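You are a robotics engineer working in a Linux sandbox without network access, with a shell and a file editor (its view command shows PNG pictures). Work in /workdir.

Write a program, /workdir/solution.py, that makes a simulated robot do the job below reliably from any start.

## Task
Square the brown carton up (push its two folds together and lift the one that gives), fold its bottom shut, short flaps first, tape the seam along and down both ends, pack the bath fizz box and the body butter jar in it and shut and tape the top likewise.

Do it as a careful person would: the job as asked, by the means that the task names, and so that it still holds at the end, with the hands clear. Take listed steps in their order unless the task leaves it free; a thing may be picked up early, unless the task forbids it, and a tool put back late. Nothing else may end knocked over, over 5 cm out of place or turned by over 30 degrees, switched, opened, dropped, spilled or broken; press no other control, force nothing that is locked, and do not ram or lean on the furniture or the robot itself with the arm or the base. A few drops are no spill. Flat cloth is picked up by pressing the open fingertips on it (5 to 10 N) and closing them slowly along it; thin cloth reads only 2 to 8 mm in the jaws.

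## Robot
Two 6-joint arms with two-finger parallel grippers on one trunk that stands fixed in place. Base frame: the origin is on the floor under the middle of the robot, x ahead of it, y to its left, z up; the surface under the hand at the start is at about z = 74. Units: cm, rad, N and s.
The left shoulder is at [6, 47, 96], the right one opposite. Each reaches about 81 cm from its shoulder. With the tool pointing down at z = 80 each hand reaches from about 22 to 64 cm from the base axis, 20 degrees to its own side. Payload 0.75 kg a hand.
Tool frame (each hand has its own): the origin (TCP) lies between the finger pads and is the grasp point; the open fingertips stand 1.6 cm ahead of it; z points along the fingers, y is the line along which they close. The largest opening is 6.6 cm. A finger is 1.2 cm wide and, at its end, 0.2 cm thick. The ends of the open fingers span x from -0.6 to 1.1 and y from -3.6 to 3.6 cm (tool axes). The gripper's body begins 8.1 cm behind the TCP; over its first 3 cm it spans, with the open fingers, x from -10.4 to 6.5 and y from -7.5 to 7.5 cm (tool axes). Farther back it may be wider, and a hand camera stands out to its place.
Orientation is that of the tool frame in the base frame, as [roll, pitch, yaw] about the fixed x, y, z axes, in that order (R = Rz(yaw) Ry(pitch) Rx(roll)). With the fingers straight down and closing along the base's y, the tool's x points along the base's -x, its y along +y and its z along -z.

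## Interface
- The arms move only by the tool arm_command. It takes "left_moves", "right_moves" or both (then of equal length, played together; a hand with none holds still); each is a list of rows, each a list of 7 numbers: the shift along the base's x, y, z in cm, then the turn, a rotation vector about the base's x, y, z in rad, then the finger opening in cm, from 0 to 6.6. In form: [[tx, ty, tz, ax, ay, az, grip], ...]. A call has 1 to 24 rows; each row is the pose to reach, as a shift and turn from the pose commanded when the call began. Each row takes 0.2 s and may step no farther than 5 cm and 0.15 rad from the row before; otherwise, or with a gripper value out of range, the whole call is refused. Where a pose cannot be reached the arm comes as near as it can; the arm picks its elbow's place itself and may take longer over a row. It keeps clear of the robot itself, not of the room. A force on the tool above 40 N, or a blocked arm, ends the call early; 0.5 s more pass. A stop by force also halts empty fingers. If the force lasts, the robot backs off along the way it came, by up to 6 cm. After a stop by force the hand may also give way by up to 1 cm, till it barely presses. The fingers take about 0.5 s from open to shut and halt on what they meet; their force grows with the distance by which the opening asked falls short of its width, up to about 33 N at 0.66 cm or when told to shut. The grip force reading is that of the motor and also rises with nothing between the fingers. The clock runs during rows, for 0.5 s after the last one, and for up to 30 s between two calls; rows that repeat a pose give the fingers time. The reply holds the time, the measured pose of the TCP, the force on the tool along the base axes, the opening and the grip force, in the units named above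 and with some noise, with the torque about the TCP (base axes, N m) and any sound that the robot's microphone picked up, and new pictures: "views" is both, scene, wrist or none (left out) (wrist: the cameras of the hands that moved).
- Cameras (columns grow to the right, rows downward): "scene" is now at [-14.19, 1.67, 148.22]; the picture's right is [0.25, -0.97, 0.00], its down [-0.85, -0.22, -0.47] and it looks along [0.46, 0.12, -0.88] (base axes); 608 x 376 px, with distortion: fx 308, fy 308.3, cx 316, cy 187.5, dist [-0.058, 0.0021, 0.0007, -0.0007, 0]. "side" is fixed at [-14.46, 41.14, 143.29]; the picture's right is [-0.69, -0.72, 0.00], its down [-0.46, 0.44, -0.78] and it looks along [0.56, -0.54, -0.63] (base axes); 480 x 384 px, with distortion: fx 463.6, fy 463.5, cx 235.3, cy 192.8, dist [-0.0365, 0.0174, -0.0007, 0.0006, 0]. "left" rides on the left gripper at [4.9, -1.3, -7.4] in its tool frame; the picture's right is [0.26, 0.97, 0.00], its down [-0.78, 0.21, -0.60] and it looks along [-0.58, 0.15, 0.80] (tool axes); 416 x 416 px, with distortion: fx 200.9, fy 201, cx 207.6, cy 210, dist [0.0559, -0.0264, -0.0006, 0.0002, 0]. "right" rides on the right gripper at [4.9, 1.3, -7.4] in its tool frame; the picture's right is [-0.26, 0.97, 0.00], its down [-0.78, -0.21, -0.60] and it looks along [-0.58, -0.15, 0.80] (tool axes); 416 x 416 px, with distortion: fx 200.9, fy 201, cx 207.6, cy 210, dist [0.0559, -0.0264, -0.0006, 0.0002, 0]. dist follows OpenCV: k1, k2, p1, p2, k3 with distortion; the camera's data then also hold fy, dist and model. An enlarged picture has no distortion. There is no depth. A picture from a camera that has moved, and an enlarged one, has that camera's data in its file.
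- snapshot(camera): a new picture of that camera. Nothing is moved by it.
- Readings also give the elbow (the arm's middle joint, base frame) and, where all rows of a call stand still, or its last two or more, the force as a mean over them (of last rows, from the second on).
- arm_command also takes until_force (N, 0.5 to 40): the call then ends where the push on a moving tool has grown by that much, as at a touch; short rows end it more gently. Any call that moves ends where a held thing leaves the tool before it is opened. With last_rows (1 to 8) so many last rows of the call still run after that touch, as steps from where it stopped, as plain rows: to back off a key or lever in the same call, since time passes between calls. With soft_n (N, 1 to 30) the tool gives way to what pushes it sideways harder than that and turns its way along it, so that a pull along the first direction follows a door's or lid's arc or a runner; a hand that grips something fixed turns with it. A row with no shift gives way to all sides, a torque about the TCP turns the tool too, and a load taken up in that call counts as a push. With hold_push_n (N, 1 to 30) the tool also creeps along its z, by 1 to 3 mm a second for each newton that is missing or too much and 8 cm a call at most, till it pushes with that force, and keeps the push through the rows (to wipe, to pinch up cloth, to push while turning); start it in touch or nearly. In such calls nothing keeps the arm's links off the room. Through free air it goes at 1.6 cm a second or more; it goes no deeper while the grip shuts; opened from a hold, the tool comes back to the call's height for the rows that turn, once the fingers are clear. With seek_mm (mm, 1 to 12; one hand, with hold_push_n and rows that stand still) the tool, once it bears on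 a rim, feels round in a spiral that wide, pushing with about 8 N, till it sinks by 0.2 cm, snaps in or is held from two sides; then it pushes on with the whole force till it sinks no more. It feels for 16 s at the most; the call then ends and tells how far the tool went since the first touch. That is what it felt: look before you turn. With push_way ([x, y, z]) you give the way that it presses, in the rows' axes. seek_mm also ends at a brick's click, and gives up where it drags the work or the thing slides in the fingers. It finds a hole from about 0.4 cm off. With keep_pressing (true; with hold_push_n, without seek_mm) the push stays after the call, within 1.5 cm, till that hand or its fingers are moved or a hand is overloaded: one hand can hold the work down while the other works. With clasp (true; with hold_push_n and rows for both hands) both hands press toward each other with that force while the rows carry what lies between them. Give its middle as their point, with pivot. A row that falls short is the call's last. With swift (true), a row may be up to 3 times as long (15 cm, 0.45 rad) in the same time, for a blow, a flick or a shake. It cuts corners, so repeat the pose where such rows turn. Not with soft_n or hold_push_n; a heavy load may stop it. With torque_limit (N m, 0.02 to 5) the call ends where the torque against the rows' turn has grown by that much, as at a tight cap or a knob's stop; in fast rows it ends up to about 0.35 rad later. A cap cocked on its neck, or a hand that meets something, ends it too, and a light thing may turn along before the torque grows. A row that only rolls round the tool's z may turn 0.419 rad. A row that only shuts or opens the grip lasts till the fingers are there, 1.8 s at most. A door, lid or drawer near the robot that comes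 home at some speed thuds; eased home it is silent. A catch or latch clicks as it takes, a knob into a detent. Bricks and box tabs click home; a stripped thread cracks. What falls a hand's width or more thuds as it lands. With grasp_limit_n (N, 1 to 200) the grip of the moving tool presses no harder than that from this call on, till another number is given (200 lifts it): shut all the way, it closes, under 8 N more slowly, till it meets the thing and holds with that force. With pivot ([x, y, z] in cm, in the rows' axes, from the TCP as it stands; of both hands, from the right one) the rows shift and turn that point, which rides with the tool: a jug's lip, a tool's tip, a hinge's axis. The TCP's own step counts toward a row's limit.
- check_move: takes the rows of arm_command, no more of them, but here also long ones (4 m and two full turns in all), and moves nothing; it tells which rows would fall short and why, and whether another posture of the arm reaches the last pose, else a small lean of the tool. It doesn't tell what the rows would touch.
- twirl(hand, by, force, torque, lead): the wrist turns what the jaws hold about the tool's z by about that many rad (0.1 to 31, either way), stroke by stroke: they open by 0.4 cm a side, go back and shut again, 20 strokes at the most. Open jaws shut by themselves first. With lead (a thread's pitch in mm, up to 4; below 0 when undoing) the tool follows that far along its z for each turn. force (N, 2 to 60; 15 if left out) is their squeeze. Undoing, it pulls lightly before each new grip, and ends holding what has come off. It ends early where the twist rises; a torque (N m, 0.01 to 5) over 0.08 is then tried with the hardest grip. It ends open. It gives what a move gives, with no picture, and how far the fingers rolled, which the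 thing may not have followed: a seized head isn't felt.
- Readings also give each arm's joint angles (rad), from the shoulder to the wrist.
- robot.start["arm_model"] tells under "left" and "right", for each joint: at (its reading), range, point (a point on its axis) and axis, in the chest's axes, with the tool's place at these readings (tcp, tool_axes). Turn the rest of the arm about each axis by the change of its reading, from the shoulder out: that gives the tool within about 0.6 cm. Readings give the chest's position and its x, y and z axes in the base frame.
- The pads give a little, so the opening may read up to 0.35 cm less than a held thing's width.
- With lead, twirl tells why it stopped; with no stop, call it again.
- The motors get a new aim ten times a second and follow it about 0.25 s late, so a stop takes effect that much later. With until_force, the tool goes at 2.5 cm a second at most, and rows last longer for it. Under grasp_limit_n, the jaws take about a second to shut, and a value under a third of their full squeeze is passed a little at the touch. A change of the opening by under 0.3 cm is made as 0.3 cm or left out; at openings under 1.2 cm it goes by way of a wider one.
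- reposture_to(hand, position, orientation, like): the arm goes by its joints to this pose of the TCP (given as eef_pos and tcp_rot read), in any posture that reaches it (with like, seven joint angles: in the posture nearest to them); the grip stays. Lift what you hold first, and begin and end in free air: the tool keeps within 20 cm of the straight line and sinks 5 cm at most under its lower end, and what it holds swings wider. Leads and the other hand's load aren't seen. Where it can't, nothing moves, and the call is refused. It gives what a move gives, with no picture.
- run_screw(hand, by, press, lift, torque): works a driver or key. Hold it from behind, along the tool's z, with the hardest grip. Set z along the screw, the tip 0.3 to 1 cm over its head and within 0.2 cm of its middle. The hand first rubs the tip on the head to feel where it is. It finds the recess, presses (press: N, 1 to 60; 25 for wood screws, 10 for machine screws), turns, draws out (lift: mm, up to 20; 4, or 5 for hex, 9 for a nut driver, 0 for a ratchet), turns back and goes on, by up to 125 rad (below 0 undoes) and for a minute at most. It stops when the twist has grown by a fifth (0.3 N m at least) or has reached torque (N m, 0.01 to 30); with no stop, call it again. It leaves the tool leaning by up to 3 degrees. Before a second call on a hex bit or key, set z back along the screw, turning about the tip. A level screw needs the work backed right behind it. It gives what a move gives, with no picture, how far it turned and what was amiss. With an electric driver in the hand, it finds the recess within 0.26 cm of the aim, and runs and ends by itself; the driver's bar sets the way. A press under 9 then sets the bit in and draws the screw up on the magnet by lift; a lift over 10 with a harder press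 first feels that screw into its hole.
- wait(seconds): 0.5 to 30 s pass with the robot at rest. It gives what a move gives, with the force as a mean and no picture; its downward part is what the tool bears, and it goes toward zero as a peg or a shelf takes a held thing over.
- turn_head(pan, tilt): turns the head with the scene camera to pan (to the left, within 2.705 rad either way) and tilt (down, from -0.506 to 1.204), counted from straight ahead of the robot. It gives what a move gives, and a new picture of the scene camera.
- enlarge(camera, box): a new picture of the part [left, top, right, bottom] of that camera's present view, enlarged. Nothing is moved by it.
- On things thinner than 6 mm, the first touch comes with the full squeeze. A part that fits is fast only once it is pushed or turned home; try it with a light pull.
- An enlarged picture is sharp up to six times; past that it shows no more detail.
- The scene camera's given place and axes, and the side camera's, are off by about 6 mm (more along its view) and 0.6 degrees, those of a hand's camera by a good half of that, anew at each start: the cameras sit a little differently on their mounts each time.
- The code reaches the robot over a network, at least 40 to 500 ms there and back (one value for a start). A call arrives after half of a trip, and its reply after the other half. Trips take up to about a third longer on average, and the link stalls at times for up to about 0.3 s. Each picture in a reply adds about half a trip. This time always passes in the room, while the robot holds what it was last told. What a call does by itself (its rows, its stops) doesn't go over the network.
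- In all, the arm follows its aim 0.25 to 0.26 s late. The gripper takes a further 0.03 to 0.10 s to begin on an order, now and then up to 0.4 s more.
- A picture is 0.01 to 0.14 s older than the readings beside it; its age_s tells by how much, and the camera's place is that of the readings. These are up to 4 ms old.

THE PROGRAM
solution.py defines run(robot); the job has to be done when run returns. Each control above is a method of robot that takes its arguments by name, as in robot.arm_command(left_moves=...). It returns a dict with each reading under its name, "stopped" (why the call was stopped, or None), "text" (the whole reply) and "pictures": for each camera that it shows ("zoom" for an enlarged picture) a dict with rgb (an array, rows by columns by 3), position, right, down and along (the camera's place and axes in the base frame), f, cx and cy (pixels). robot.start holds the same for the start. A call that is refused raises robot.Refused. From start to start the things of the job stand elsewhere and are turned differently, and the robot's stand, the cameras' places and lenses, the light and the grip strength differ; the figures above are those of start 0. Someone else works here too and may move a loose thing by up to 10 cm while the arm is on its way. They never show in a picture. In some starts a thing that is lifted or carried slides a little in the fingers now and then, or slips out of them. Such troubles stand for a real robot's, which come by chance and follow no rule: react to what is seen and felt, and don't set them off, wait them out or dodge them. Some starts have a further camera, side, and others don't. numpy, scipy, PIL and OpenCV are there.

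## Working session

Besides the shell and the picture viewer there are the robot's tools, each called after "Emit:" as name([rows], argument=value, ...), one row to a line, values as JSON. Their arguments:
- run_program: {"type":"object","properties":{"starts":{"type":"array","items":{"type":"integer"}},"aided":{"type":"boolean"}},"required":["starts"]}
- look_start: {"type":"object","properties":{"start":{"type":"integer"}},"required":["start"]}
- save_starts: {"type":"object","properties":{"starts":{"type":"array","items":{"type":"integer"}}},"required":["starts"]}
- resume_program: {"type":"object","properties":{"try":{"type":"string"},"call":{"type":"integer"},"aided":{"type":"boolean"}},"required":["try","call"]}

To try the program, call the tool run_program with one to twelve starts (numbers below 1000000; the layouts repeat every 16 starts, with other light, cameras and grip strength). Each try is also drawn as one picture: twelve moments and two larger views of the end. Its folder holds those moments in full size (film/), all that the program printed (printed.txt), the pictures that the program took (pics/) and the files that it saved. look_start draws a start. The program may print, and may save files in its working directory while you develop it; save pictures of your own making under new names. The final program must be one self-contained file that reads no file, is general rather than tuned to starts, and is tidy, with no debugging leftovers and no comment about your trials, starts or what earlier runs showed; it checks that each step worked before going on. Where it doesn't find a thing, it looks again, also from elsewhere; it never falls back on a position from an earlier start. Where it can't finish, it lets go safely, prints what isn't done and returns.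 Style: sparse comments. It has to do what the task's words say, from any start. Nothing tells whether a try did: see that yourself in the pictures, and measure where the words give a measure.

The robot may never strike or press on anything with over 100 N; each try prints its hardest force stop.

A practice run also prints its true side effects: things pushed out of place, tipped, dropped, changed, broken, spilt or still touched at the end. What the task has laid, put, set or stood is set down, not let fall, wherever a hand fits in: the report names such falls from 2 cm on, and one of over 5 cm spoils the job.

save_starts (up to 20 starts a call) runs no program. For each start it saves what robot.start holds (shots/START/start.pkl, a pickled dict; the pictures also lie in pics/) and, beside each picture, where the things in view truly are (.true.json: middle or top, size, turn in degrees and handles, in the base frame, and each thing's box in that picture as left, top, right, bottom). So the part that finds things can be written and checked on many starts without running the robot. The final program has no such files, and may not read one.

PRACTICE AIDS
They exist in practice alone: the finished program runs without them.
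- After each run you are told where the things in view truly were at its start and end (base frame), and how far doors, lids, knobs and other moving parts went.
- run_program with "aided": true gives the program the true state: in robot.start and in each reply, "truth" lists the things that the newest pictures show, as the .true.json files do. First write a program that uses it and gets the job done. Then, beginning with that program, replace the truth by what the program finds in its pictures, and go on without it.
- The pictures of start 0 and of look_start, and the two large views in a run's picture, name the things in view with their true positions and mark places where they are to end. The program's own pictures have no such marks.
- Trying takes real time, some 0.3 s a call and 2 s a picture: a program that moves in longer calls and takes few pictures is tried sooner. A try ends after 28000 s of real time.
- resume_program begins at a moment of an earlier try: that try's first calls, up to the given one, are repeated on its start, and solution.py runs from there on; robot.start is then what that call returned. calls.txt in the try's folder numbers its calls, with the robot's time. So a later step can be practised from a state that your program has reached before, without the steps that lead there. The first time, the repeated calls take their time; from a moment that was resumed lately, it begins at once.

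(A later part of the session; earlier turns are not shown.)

```bash
cd /workdir && ls && ls dev runs && cat res.py && cat dev/core.py
```

```text
dev
last.sh
mont.py
pics
res.py
runs
shots
solution.py
start0
dev:
an.py
core.py
core_old.py
dbg.py
e1.py
e10.py
e2.py
e3.py
e4.py
e5.py
e6.py
e7.py
e8.py
e9.py
kin.py
lay.py
lib0.py
mock.py
reach.py
reach2.py

runs:
002_start0
003_start0
004_start3
005_start3
006_start3
007_start12
007_start3
008_start12
009_start12
010_start12
010_start28
011_start12
012_start12
013_start12
014_start12
015_start12
015_start28
015_start44
016_start12
016_start28
017_start28
018_start28
019_start12
019_start44
019_start60
020_start44
021_start44
022_start44
023_start44
024_start44
#!/usr/bin/env python3
"""res.py FILE RUN CK : builds solution.py resuming from a checkpoint, prints the call number"""
import sys,re,os,glob
src=''.join(open(f'/workdir/dev/{n}.py').read() for n in sys.argv[1].split(','))
if len(sys.argv)>2:
    run=sys.argv[2]; d=f'/workdir/runs/{run}'
    t=float(re.search(rf'CK {sys.argv[3]} (\S+)',open(d+'/log.txt').read()).group(1))
    L=[l.split() for l in open(d+'/calls.txt') if l[0].isdigit()]
    k=min((l for l in L if 'wait' in l),key=lambda l:abs(float(l[1])-t)); print('resume',run,'call',k)
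    src+=f"\nCK={d+'/ck_'+sys.argv[3]+'.pkl'!r}\nSTAGE={sys.argv[3]!r}\n"
else: src+="\nCK=STAGE=None\n"
open('/workdir/solution.py','w').write(src)
import cv2
import numpy as np
from scipy.spatial.transform import Rotation as Rot

HANDS = ('left', 'right')
X, Y, Z = np.eye(3)
TIP = 1.6


class Trouble(Exception):
    """A step that cannot be carried out."""


def vec(*v):
    return np.array(v, float)


def unit(v):
    v = np.asarray(v, float)
    return v / np.linalg.norm(v)


def expm(w):
    return cv2.Rodrigues(np.asarray(w, float))[0]


def logm(R):
    return Rot.from_matrix(R).as_rotvec()


def turn(axis, deg):
    return expm(unit(axis) * np.radians(deg))


def heading(deg):
    return turn(Z, deg) @ X


def frame(z, x=None, y=None):
    z = unit(z)
    if x is None:
        x = np.cross(y, z)
    x = unit(x - z * (x @ z))
    return np.column_stack([x, np.cross(z, x), z])


DOWN = frame(-Z, y=Y)


def about_y(a):
    return expm(Y * a)


def about_z(a):
    return expm(Z * a)


class Arm:
    """Kinematics of one arm, and the lag that friction gives its joints."""

    def __init__(self, start, side):
        model = start['arm_model'][side]
        self.used = [i for i, a in enumerate(model['axis']) if np.any(a)]
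        points = np.array(model['point'])[self.used] + start['chest position']
        self.limits = np.array(model['range'])[self.used]
        self.shoulder = points[1]
        self.upper = np.linalg.norm(points[2] - points[1])
        self.fore = np.linalg.norm(points[4] - points[2])
        self.hand = np.linalg.norm(vec(*model['tcp']) + start['chest position'] - points[4])
        rise = (points[2] - points[1])[2] / self.upper
        self.crook = np.arccos(rise) - model['at'][self.used[1]]
        self.sense = np.sign(model['axis'][0][2])
        self.grip = start[side + '_opening']
        self.trim = np.zeros(6)

    def links(self, q):
        """Elbow, wrist, and the tool's position and orientation."""
        s = self.sense
        base = about_z(s * q[0])
        fore = base @ about_y(q[1] + q[2])
        R = fore @ about_z(s * q[3]) @ about_y(q[4]) @ about_z(s * q[5])
        elbow = self.shoulder + self.upper * (base @ about_y(q[1] + self.crook))[:, 2]
        wrist = elbow + self.fore * fore[:, 2]
        return elbow, wrist, wrist + self.hand * R[:, 2], R

    def fk(self, q):
        return self.links(q)[2:]

    def ik(self, p, R, bend=1):
        """Joints with the wrist bent the given way, or None."""
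        w = p - self.hand * R[:, 2] - self.shoulder
        d, a, b = np.linalg.norm(w), self.upper, self.fore
        if not 10 < d < a + b - 0.5:
            return None
        aim, drop = np.arctan2(w[1], w[0]), np.arccos(w[2] / d)
        q2 = drop - np.arccos((a * a + d * d - b * b) / (2 * a * d)) - self.crook
        pitch = drop + np.arccos((b * b + d * d - a * a) / (2 * b * d))
        M = (about_z(aim) @ about_y(pitch)).T @ R
        s = self.sense
        q = vec(s * aim, q2, pitch - q2, s * np.arctan2(bend * M[1, 2], bend * M[0, 2]),
                bend * np.arccos(np.clip(M[2, 2], -1, 1)), s * np.arctan2(bend * M[2, 1], -bend * M[2, 0]))
        return q if self.slack(q) > 0.04 else None

    def slack(self, q):
        return min((q - self.limits[:, 0]).min(), (self.limits[:, 1] - q).min())

    def nearest(self, p, R, q):
        found = [s for s in (self.ik(p, R, 1), self.ik(p, R, -1)) if s is not None]
        return min(found, key=lambda s: np.abs(s - q).max(), default=None)

    def lag_band(self, q):
        reach = np.hypot(*(self.links(q)[1] - self.shoulder)[:2])
        return vec(-4, 0, -4, -6, -6, -4) / 1e3, vec(4, 8 + 0.8 * reach, 17, 6, 7, 4) / 1e3


class Rig:
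    """Cartesian moves of both arms, with their friction made up for."""

    def __init__(self, robot):
        self.robot = robot
        self.read = robot.start
        self.cams = dict(robot.start.get('pictures') or {})
        self.arm = {h: Arm(robot.start, h) for h in HANDS}
        for h in HANDS:
            self.sync(h)

    def pos(self, h):
        return vec(*self.read[h + '_eef_pos'])

    def rot(self, h):
        return Rot.from_euler('xyz', self.read[h + '_tcp_rot']).as_matrix()

    def tip(self, h):
        return self.pos(h) + TIP * self.rot(h)[:, 2]

    def joints(self, h):
        return np.array(self.read[h + '_joint angles'])[self.arm[h].used]

    def force(self, h):
        return vec(*self.read[h + '_force'])

    def opening(self, h):
        return self.read[h + '_opening']

    def lag(self, h):
        return self.pos(h) - self.arm[h].p

    def take(self, reply):
        if 'left_eef_pos' in reply:
            self.read = reply
        self.cams.update(reply.get('pictures') or {})
        return reply

    def sync(self, h):
        a = self.arm[h]
        a.q, a.off = self.joints(h), -a.trim
        a.p, a.R = a.sent = a.fk(a.q)

    def repose(self, h, q=None):
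        """Goes to these joints by the robot's own means; the commanded pose is then known."""
        a = self.arm[h]
        q = self.joints(h) if q is None else q
        p, R = a.fk(q)
        like = np.zeros(7)
        like[a.used] = q
        self.take(self.robot.reposture_to(hand=h, position=p.tolist(), like=like.tolist(),
                                          orientation=Rot.from_matrix(R).as_euler('xyz').tolist()))
        self.sync(h)
        a.sent, a.off = (p, R), a.q - q - a.trim

    def stretch(self, start, aim, speed, spin, free):
        """Joints of each hand, row by row, along a straight line or (free) by the joints."""
        ends = {h: self.arm[h].fk(q) for h, q in start.items()}
        swing = {h: logm(aim[h][1] @ ends[h][1].T) for h in start}

        def joints(h, k, near):
            a, (p, R) = self.arm[h], ends[h]
            if free:
                q = a.ik(*aim[h][:2], np.sign(start[h][4]))
                q = None if q is None else start[h] + (q - start[h]) * k
            else:
                q = a.nearest(p + (aim[h][0] - p) * k, expm(swing[h] * k) @ R, near)
            if q is None:
                raise Trouble(f'the {h} hand cannot reach {np.round(aim[h][0])}')
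            return q

        n = max(max(np.linalg.norm(aim[h][0] - ends[h][0]) / speed,
                    np.linalg.norm(swing[h]) / spin) for h in start)
        n = max(1, int(np.ceil(n / 0.2 - 1e-3)))
        rows, done, todo = [start], 0.0, [k / n for k in range(n, 0, -1)]
        while todo:
            row = {h: joints(h, todo[-1], rows[-1][h]) for h in start}
            if max(np.abs(row[h] - rows[-1][h]).max() for h in start) < 0.22:
                rows.append(row)
                done = todo.pop()
            elif todo[-1] - done > 0.002:
                todo.append((done + todo[-1]) / 2)
            else:
                raise Trouble('a wrist would have to flip over')
        return rows[1:]

    def plan(self, paths, speed, spin, free=False):
        """Rows of (aim, joints, lag, pose to send, grip) for each hand."""
        rows = {h: [] for h in paths}
        last = {h: (self.arm[h].p, self.arm[h].R, self.arm[h].grip) for h in paths}
        q, off = ({h: getattr(self.arm[h], key) for h in paths} for key in ('q', 'off'))
        for step in zip(*paths.values()):
            last = {h: tuple(old if new is None else new for new, old in zip(s, last[h]))
                    for h, s in zip(paths, step)}
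            for row in self.stretch(dict(q), last, speed, spin, free):
                for h, new in row.items():
                    a = self.arm[h]
                    low, high = a.lag_band(new)
                    off[h] = np.clip(off[h] - 6 * (new - q[h]), np.minimum(low, off[h]), np.maximum(high, off[h]))
                    q[h] = new
                    rows[h].append((a.fk(new), new, off[h], a.fk(new - off[h] - a.trim), last[h][2]))
        return rows

    def move(self, paths, speed=14.0, spin=0.55, free=False, **options):
        """Follows lists of (position, orientation, grip), None for 'as it is'. False if stopped."""
        rows = self.plan(paths, min(speed, 20), min(spin, 0.65), free)
        sent = {h: self.arm[h].sent for h in rows}
        ready = []
        for step in zip(*rows.values()):
            step = dict(zip(rows, step))
            swing = {h: logm(r[3][1] @ sent[h][1].T) for h, r in step.items()}
            n = int(max(max(np.linalg.norm(r[3][0] - sent[h][0]) / 4.9, np.linalg.norm(swing[h]) / 0.148)
                        for h, r in step.items())) + 1
            for k in range(1, n + 1):
                ready.append({h: (*r[:3], (sent[h][0] + (r[3][0] - sent[h][0]) * k / n,
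                                           expm(swing[h] * k / n) @ sent[h][1]), r[4])
                              for h, r in step.items()})
            sent = {h: r[3] for h, r in step.items()}
        for i in range(0, len(ready), 24):
            part = ready[i:i + 24]
            moves = {h + '_moves': [[*(r[h][3][0] - self.arm[h].sent[0]).tolist(),
                                     *logm(r[h][3][1] @ self.arm[h].sent[1].T).tolist(),
                                     float(np.clip(r[h][4], 0, 6.6))] for r in part] for h in rows}
            reply = self.take(self.robot.arm_command(**moves, **options))
            for h, r in part[-1].items():
                a = self.arm[h]
                (a.p, a.R), a.q, a.off, a.sent, a.grip = r
            short = [h for h in rows if any(k.startswith(h + ' hand out of reach') for k in reply)]
            if reply['stopped'] or short:
                for h in rows if reply['stopped'] else short:
                    self.sync(h)
                return False
        return True

    def go(self, h, p=None, R=None, grip=None, **options):
        return self.move({h: [(p, R, grip)]}, **options)

    def shift(self, h, d, **options):
        return self.go(h, self.arm[h].p + d, **options)

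    def settle(self, *hands):
        """In free air: takes up what the hands are still off their aims."""
        for h in hands:
            a = self.arm[h]
            now = self.joints(h)
            low, high = a.lag_band(now)
            edge = (a.off <= low + 1e-4) | (a.off >= high - 1e-4)
            a.trim = np.clip(a.trim + (now - a.q) * edge, -0.03, 0.03)
            a.off = a.off + (now - a.q) * ~edge
            a.q = now
        self.move({h: [(None, None, None)] for h in hands})


def project(cam, points):
    d = np.asarray(points, float) - cam['position']
    depth = d @ cam['along']
    x, y = d @ cam['right'] / depth, d @ cam['down'] / depth
    if 'dist' in cam:
        k1, k2, p1, p2, k3 = cam['dist']
        r2 = x * x + y * y
        s = 1 + k1 * r2 + k2 * r2 ** 2 + k3 * r2 ** 3
        x, y = (x * s + 2 * p1 * x * y + p2 * (r2 + 2 * x * x),
                y * s + p1 * (r2 + 2 * y * y) + 2 * p2 * x * y)
    return np.stack([cam['cx'] + cam['f'] * x, cam['cy'] + cam.get('fy', cam['f']) * y], -1)
```

```bash
cd /workdir && cat dev/dbg.py && cat dev/e9.py && cat dev/mock.py && cat last.sh mont.py
```

```text
import json, pickle, os
from PIL import Image
np.set_printoptions(precision=2, suppress=True, linewidth=160)
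def log(*a):
    with open('log.txt','a') as f: print(*a, file=f)
def truth(g): return {t['name']:t for t in g.read.get('truth') or []}
def fmt(v,d=1): return ','.join(f'{x:.{d}f}' for x in v)
def state(g, tag='', hands=HANDS, rot=False):
    T = truth(g); out = f"{tag} t={g.read['clock']:.0f} "
    c = T.get('brown carton')
    if c: out += f"C={fmt(c['centre'])} y{c['yaw']:.0f} t{c['tilt']} "
    for n in sorted(T):
        t = T[n]
        if 'now' in t and (abs(t['now'])>0.5 and 'flap' in n or 'left wall' in n or 'right wall' in n and 'brown carton left wall' not in T): out += ''.join(w[0] for w in n.split()[2:])+f"={t['now']:.0f} "
    for h in hands:
        out += f"| {h[0]} {fmt(g.tip(h))} e={fmt(g.lag(h))} F={fmt(g.force(h),0)} "
        if rot: out += f"re={fmt(np.degrees(logm(g.rot(h)@g.arm[h].R.T)))} o={g.opening(h)} "
    log(out+(' STOP' if g.read['stopped'] else '')+''.join(' SHORT '+str(v)[:110] for k,v in g.read.items() if 'out of reach' in k))
    with open('truth.jsonl','a') as fo: fo.write(json.dumps({'tag':tag,'t':g.read['clock'],'truth':g.read.get('truth'),'aim':{h:[g.arm[h].p.tolist(),g.arm[h].R.tolist()] for h in HANDS},'r':{k:v for k,v in g.read.items() if k not in('pictures','truth','arm_model')}})+'\n')
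def snap(g,cam): return g.take(g.robot.snapshot(camera=cam))['pictures'][cam]
def zoom(g,cam,P,half):
    c = g.cams[cam]; H,W = c['rgb'].shape[:2]
    u,v = project(c,P); hw = half*c['f']/np.linalg.norm(np.asarray(P)-c['position']); hh = hw*H/W
    box = [int(max(0,u-hw)),int(max(0,v-hh)),int(min(W,u+hw)),int(min(H,v+hh))]
    try: return g.take(g.robot.enlarge(camera=cam,box=box))['pictures']['zoom']
    except g.robot.Refused as e: log('refused',e)
def head(g,pan,tilt): return g.take(g.robot.turn_head(pan=pan,tilt=tilt))
def tp(P,R,grip=None): return (np.asarray(P,float)-TIP*R[:,2],R,grip)
import re, time
def which():
    m = re.search(r'start(\d+)', os.getcwd())
    return int(m.group(1)) if m else -1
def tl(g,*names):
    T=truth(g)
    for n in T:
        if any(k in n for k in names): log('   ',{k:v for k,v in T[n].items() if k not in('box','size','moves','shut_open')})
ROLLER = vec(23.5,-3.4,0)
def gun_truth(g, R0):
    from scipy.optimize import least_squares
    t = truth(g).get('red tape gun')
    if not t: return None
    c,o = vec(*t['centre']),vec(*t['handles'][0])
    def res(w):
        R=expm(w)@R0; dy=(np.arctan2(R[1,0],R[0,0])-np.radians(t['yaw'])+np.pi)%(2*np.pi)-np.pi
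        return np.r_[(R@vec(9.34,1.70,0)-(c-o))/0.05, dy*np.hypot(*R[:2,0])/0.006, (np.arccos(R[2,2])-np.radians(t['tilt']))/0.006, w/0.2]
    R=expm(least_squares(res,np.zeros(3)).x)@R0
    return (o+c-R@vec(9.34,1.70,0))/2, R
class Held:
    def __init__(s,g,phi=38,gx=4.3):
        s.g=g; s.R=(turn(Y,-phi)@DOWN).T; s.p=vec(0,0,1.4)-s.R@vec(gx,0,-1.7)
    def measure(s,tag=''):
        g=s.g; m=gun_truth(g,g.rot('right')@s.R)
        if m is None or np.linalg.norm(m[0]-g.pos('right'))>9: log('   no gun'); return
        R=g.rot('right').T@m[1]; p=g.rot('right').T@(m[0]-g.pos('right'))
        log(f'   gun {tag} roller={fmt(m[0]+m[1]@ROLLER)} axis={fmt(m[1][:,2],2)} dR={fmt(np.degrees(logm(s.R.T@R)))} droller={fmt(p+R@ROLLER-s.p-s.R@ROLLER)}')
        return p,R
    def update(s,tag=''):
        m=s.measure(tag)
        if m: s.p,s.R=m
    def pose(s,P,lean,az=0):
        Rg=turn(Z,az)@turn(Y,90-lean)@turn(X,90); R=Rg@s.R.T
        return (vec(*P)-R@(s.p+s.R@ROLLER),R,0)
def pick_gun(g,gx=4.3):
    g.go('right',vec(30,-28,106)); head(g,-0.5,0.85)
    t = truth(g).get('red tape gun',{'yaw':10,'handles':[[32.1,-46.3,76.9]]}); G = turn(Z,t['yaw']); o = vec(*t['handles'][0])
    R = G@DOWN; p = o+G@vec(gx,0,-0.2)
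    g.move({'right':[(p+12*Z,R,5),(p+5*Z,R,5)]}); g.settle('right')
    g.go('right',p,speed=6); g.go('right',grip=0); g.take(g.robot.wait(seconds=0.5))
    g.shift('right',G@vec(3,0,20),speed=8)
    return Held(g),p,R
WALLS=('front','right','back','left')
def parts_model(c,R,th,fl):
    """truth-like points of the carton; fl[(wall,end)] in degrees"""
    d=vec(np.cos(th),0,np.sin(th)); n=vec(-np.sin(th),0,np.cos(th)); out={}
    for w,mid,inw,h in(('front',-7.525*d,Z,4.3),('back',7.525*d,-Z,4.3),('right',10.5*X,n,3.9),('left',-10.5*X,-n,3.9)):
        m=mid-0.175*inw
        out['brown carton'+('' if w=='front' else f' {w} wall'),'centre']=m
        for e,s in(('top',1),('bottom',-1)):
            f=np.radians(fl.get((w,e),0)); p=m+s*h*Y
            out[f'brown carton {w} {e} flap','pivot']=p; out[f'brown carton {w} {e} flap','centre']=p+3.8*(s*Y*np.cos(f)+inw*np.sin(f))
    return {k:c+R@v for k,v in out.items()}
class CT: pass
def carton_truth(T):
    fl={(w,e):T[f'brown carton {w} {e} flap']['now'] for w in WALLS for e in('top','bottom') if f'brown carton {w} {e} flap' in T}
    ths=[T[f'brown carton {w} wall']['now'] if w!='back' else 180-T['brown carton back wall']['now'] for w in WALLS[1:] if f'brown carton {w} wall' in T]
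    best=None
    for th in ([np.mean(ths)] if ths else range(0,136,1)):
        M=parts_model(np.zeros(3),np.eye(3),np.radians(th),fl); K=[k for k in M if k[0] in T and k[1] in T[k[0]]]
        if len(K)<3: return None
        A=np.array([M[k] for k in K]); B=np.array([T[k[0]][k[1]] for k in K]); a,b=A.mean(0),B.mean(0)
        r,e=Rot.align_vectors(B-b,A-a)
        if best is None or e<best[0]: best=(e,th,r.as_matrix(),b-r.as_matrix()@a)
    t=CT(); t.err,t.th,t.R,t.c=best; t.fl=fl; return t
def cstate(g,tag='',hands=HANDS):
    t=carton_truth(truth(g)); out=f"{tag} t={g.read['clock']:.0f} "
    if t:
        out+=f"c={fmt(t.c)} e1={fmt(t.R[:,0],2)} top={fmt(t.R[:,1],2)} th={t.th:.0f} "
        for e in('bottom','top'): out+=e[0].upper()+'['+' '.join(f"{t.fl[w,e]:.0f}" if (w,e) in t.fl else '-' for w in ('front','back','right','left'))+'] '
    for h in hands: out += f"| {h[0]} {fmt(g.tip(h))} e={fmt(g.lag(h))} F={fmt(g.force(h),0)} "
    log(out+(' STOP' if g.read['stopped'] else '')+''.join(' SHORT '+str(v)[:110] for k,v in g.read.items() if 'out of reach' in k)+''.join(f' {k}={v}' for k,v in g.read.items() if 'sound' in k))
    with open('truth.jsonl','a') as fo: fo.write(json.dumps({'tag':tag,'t':g.read['clock'],'truth':g.read.get('truth'),'aim':{h:[g.arm[h].p.tolist(),g.arm[h].R.tolist()] for h in HANDS},'r':{k:v for k,v in g.read.items() if k not in('pictures','truth','arm_model')}})+'\n')
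    return t
def save_ck(g,name,extra=None):
    g.take(g.robot.wait(seconds=0.5))
    pickle.dump({'arm':{h:dict(g.arm[h].__dict__) for h in HANDS},'cams':g.cams,'clock':g.read['clock'],'read':g.read,'extra':extra},open(f'ck_{name}.pkl','wb'))
    log(f"CK {name} {g.read['clock']}")
def load_ck(robot,path):
    d=pickle.load(open(path,'rb')); g=Rig.__new__(Rig); g.robot=robot; g.read=robot.start if 'left_eef_pos' in robot.start else d['read']; g.cams=d['cams']; g.arm={}
    for h in HANDS: g.arm[h]=Arm.__new__(Arm); g.arm[h].__dict__.update(d['arm'][h])
    return g,d['extra']
SIDE={'left':1,'right':-1}
def square(g):
    c = vec(*truth(g)['brown carton']['centre']); yaw=truth(g)['brown carton']['yaw']
    Q = turn(Z,yaw+90); W = lambda *v: vec(c[0],c[1],0)+Q@vec(*v)
    def RL(t): return Q@frame(turn(X,-t)@-Z, x=Y)
    def RR(t): return Q@frame(turn(X,t)@-Z, x=-Y)
    def wall():
        T=truth(g)
        return T['brown carton left wall']['now'] if 'brown carton left wall' in T else 180-T['brown carton back wall']['now']
    L,R = RL(22),RR(22)
    g.move({'left':[tp(W(0,13,82),L,0),tp(W(0,13,76),L,0)],'right':[tp(W(0,-28,82),R,0),tp(W(0,-28,76),R,0)]})
    g.settle(*HANDS)
    zl,zr=74.45,74.75
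    for dl,dr in ((0,0),(0.15,0.15),(-0.1,0.3),(0.2,-0.2)):
        c = vec(*truth(g)['brown carton']['centre'])
        g.move({'left':[tp(W(0,12.5,zl+dl+.5),L),tp(W(0,11.3,zl+dl),L)],'right':[tp(W(0,-27.5,zr+dr+.5),R),tp(W(0,-26.3,zr+dr),R)]},speed=3)
        for k in range(3,7):
            yl,yr = 11.3-0.4*k, -26.3+0.4*k
            ok=g.move({'left':[tp(W(0,yl,zl+dl),L)],'right':[tp(W(0,yr,zr+dr),R)]},speed=2)
            if not ok or g.force('left')[1]-g.force('right')[1]>36: break
        g.move({'right':[tp(W(0,yr+.05,zr+dr+1.2),R),tp(W(0,yr+.3,zr+dr+3.2),R)]},speed=2); cstate(g,'up')
        if wall()>4 or 'mock' in os.getcwd(): break
        g.move({'right':[tp(W(0,yr,zr),R)]},speed=4)
        g.move({'left':[tp(W(0,yl+0.5,zl),L),tp(W(0,13,zl+0.3),L)],'right':[tp(W(0,yr-0.5,zr),R),tp(W(0,-28,zr+0.3),R)]},speed=4)
    def at(th,rho,tl_,tr_,mid,inl=0,inr=0):
        r,a=np.radians([rho,th-rho]); A=21*vec(0,np.cos(r),np.sin(r)); C=15*vec(0,-np.cos(a),np.sin(a))
        B=vec(0,mid-(A+C)[1]/2,74.35); L,R=RL(tl_),RR(tr_); d=min(1,rho/15)*0.8; e=min(1,(th-rho)/20)*0.7
        return {'left':tp(W(*(B+A+(0.1-inl)*Y))+L[:,2]*d+L[:,0]*0.5*d,L),'right':tp(W(*(B+C+inr*Y))+R[:,2]*e+R[:,0]*0.35,R)}
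    def go(*a,speed=5):
        g.move({h:[v] for h,v in at(*a).items()},speed=speed); cstate(g,f'at {a[:2]}')
    for a in ((25,0,22,22,-6.8,0.5,0.3),(40,8,22,22,-7,0.3,0.2),(60,20,25,22,-7),(75,28,28,22,-7),(90,37,32,24,-7),(105,46,36,26,-7),(120,56,40,30,-7),(133,66,40,34,-7)): go(*a)
    zoom(g,'scene',W(0,-7,84),26)
    g.take(g.robot.wait(seconds=10)); cstate(g,'held')
    for a in ((120,68,38,40,-7),(108,72,34,46,-7),(100,78,30,50,-7),(97,85,30,52,-7),(95,91,30,52,-7)): go(*a)
    zoom(g,'scene',W(0,-7,84),26)
    g.move({'left':[(g.arm['left'].p+vec(0,6,0),None,None)],'right':[(g.arm['right'].p+vec(0,-4,2),None,None)]},speed=3); cstate(g,'released')
def clasp_poses(c,V,d,tilt,gap,grip=6.6):
    out={}; t=np.radians(tilt)
    for h,s in SIDE.items():
        R=frame(-s*V*np.cos(t)-d*np.sin(t),x=s*V*np.sin(t)-d*np.cos(t))
        out[h]=(c+s*V*(7.87+gap)-R@vec(-0.6,0,TIP),R,grip)
    return out
def both(g,*steps,**o): return g.move({h:[s[h] for s in steps] for h in HANDS},**o)
def rebend(g,poses,bend):
    g.move({h:[(vec(*g.arm[h].p[:2],max(g.arm[h].p[2],poses[h][0][2])),None,poses[h][2])] for h in poses})
    for h,(p,R,_) in poses.items():
        q=g.arm[h].ik(p,R,bend)
        if q is None: raise Trouble('no ik')
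        g.repose(h,q)
    cstate(g,'rebent')
def squeeze(g,pose,V,want=14):
    both(g,pose(0.5),speed=4); base=(g.force('left')-g.force('right'))@V
    for gap in np.arange(-0.4,-2.2,-0.3):
        both(g,pose(gap),speed=2); f=(g.force('left')-g.force('right'))@V-base; cstate(g,f'squeeze {gap:.1f} f={f:.0f}')
        if f>want: break
    return gap
def stand(g):
    snap(g,'scene'); t=cstate(g,'lying'); w=t.R[:,1]; U=unit(vec(w[0],w[1],0)); V=np.cross(Z,U); c=t.c
    if 'mock' in os.getcwd(): c=vec(35,-9,84.85)
    c=vec(c[0],c[1],85.3)
    d=-U; rebend(g,clasp_poses(c+12*Z,V,unit(Z-U),25,8),-1); both(g,clasp_poses(c,V,d,25,4)); g.settle(*HANDS); cstate(g,'beside')
    gap=squeeze(g,lambda k:clasp_poses(c,V,d,25,k),V); zoom(g,'scene',c,26)
    Vn=Y; c1=vec(36,c[1],0)
    def at(a,up=4.5):
        r=np.radians(a); z=74+11.9*np.sin(r)+10.85*np.cos(r)+up; k=a/90; Vk=unit(V*(1-k)+Vn*k)
        return clasp_poses(vec(*(c*(1-k)+c1*k)[:2],z),Vk,turn(Vk,a)@-np.cross(Vk,Z),25,gap)
    both(g,at(0,3),speed=4); cstate(g,'lifted'); g.take(g.robot.wait(seconds=3)); cstate(g,'lifted later')
    for a in range(15,91,15):
        both(g,at(a-7),at(a),speed=8); cstate(g,f'{a}')
        if a==45: zoom(g,'scene',c,26)
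    both(g,at(90,0.2),speed=3); cstate(g,'down')
    c=vec(*c1[:2],86.1)
    both(g,clasp_poses(c,Vn,Z,25,3),speed=3); cstate(g,'free'); zoom(g,'scene',c,26)
    both(g,clasp_poses(c+14*Z,Vn,Z,25,8))
STAGES=[('lying',square),('standing',stand)]
def run(robot):
    todo=STAGES
    if CK and 'mock' not in os.getcwd():
        g,extra=load_ck(robot,CK); todo=STAGES[[s[0] for s in STAGES].index(STAGE)+1:]
    else:
        g = Rig(robot)
        for h in HANDS: g.repose(h)
        head(g,0.0,0.85)
    for name,f in todo:
        f(g); snap(g,'scene'); cstate(g,name); save_ck(g,name)
"""Dry run: python3 dev/mock.py START  (ideal arms, static truth)."""
import sys,os,pickle,json,copy,runpy,numpy as np
sys.path.insert(0,'/workdir/dev'); os.chdir('/workdir')
from core import *
from lay import L
class Mock:
    class Refused(Exception): pass
    def __init__(s,n):
        s.start=pickle.load(open(f'/workdir/shots/{n%16}/start.pkl','rb'))
        T=dict(L[n%16]); T.setdefault('red tape gun',{'name':'red tape gun','centre':[41,-43,76.9],'yaw':10,'tilt':0,'handles':[[32.1,-46.3,76.9]]})
        s.start['truth']=list(T.values()); s.r={k:v for k,v in s.start.items() if k not in('pictures','arm_model')}; s.r['stopped']=None; s.r['text']=''
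        s.arm={h:Arm(s.start,h) for h in HANDS}; s.q={h:np.array(s.start[h+'_joint angles'])[s.arm[h].used] for h in HANDS}
        s.cmd={h:s.arm[h].fk(s.q[h])[:2] for h in HANDS}; s.trace=[]; s.calls=0
    def put(s,h,p,R,like=None):
        a=s.arm[h]; q=a.nearest(p,R,s.q[h] if like is None else like)
        if q is None: print('MOCK miss',h,p); q=s.q[h]
        if like is None and np.abs(q-s.q[h]).max()>0.45: print('MOCK jump',h,np.round(p),np.round(q,2),np.round(s.q[h],2))
        s.q[h]=q; s.r[h+'_eef_pos']=list(p); s.r[h+'_tcp_rot']=list(Rot.from_matrix(R).as_euler('xyz')); s.r[h+'_joint angles']=list(np.insert(q,2,0))
    def reply(s,dt=0.5,pics=()):
        s.r['clock']+=dt; s.calls+=1; r=dict(s.r); r['pictures']={k:s.start['pictures'].get(k,s.start['pictures']['scene']) for k in pics}; return r
    def arm_command(s,left_moves=None,right_moves=None,**o):
        M={h:m for h,m in(('left',left_moves),('right',right_moves)) if m}; n=len(next(iter(M.values())))
        for i in range(n):
            for h,m in M.items():
                p,R=s.cmd[h]; s.put(h,p+m[i][:3],expm(m[i][3:6])@R); s.r[h+'_opening']=m[i][6]
            s.trace.append((s.calls,dict(s.q),{h:s.r[h+'_opening'] for h in HANDS}))
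        for h,m in M.items(): p,R=s.cmd[h]; s.cmd[h]=(p+m[-1][:3],expm(m[-1][3:6])@R)
        return s.reply(0.2*n+0.7)
    def reposture_to(s,hand,position,orientation,like=None):
        R=Rot.from_euler('xyz',orientation).as_matrix(); s.put(hand,np.array(position),R,np.delete(like,2)); s.cmd[hand]=(np.array(position),R); return s.reply(2)
    def snapshot(s,camera): return s.reply(.2,[camera])
    def enlarge(s,camera,box): return s.reply(.2,['zoom'])
    def turn_head(s,pan,tilt): return s.reply(1,['scene'])
    def wait(s,seconds): return s.reply(seconds)
if __name__=='__main__':
    n=int(sys.argv[1]); m=Mock(n); d=f'/tmp/mock_start{n}'; os.makedirs(d,exist_ok=True); os.chdir(d); os.system('rm -f log.txt truth.jsonl')
    try: runpy.run_path('/workdir/solution.py')['run'](m)
    finally:
        print('calls',m.calls,'clock',round(m.r['clock']))
        for h in HANDS:
            Q=np.array([t[1][h] for t in m.trace]); print(h,'qmin',Q.min(0).round(2),'qmax',Q.max(0).round(2))
        pickle.dump(m.trace,open('trace.pkl','wb'))
#!/bin/bash
# usage: last.sh cols scale [glob]
R=$(ls -d /workdir/runs/* | tail -1); echo $R; cat $R/log.txt 2>/dev/null | tail -${N:-60}
python3 /workdir/mont.py /workdir/pics/m.png ${1:-3} ${2:-1} $(ls $R/pics/*${3:-zoom}.png | tail -${M:-12})
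import sys
from PIL import Image, ImageDraw
def mont(files, out, cols=2, scale=1.0):
    ims=[Image.open(f).convert('RGB') for f in files]
    ims=[i.resize((int(i.width*scale),int(i.height*scale)),Image.LANCZOS) for i in ims]
    w=max(i.width for i in ims); h=max(i.height for i in ims)
    W=Image.new('RGB',(w*cols,h*((len(ims)+cols-1)//cols)))
    for j,im in enumerate(ims):
        ImageDraw.Draw(im).text((3,3),files[j].split('/')[-1][:-4],fill=(255,255,0))
        W.paste(im,((j%cols)*w,(j//cols)*h))
    W.save(out)
if __name__=='__main__':
    mont(sys.argv[4:], sys.argv[1], int(sys.argv[2]), float(sys.argv[3]))
```

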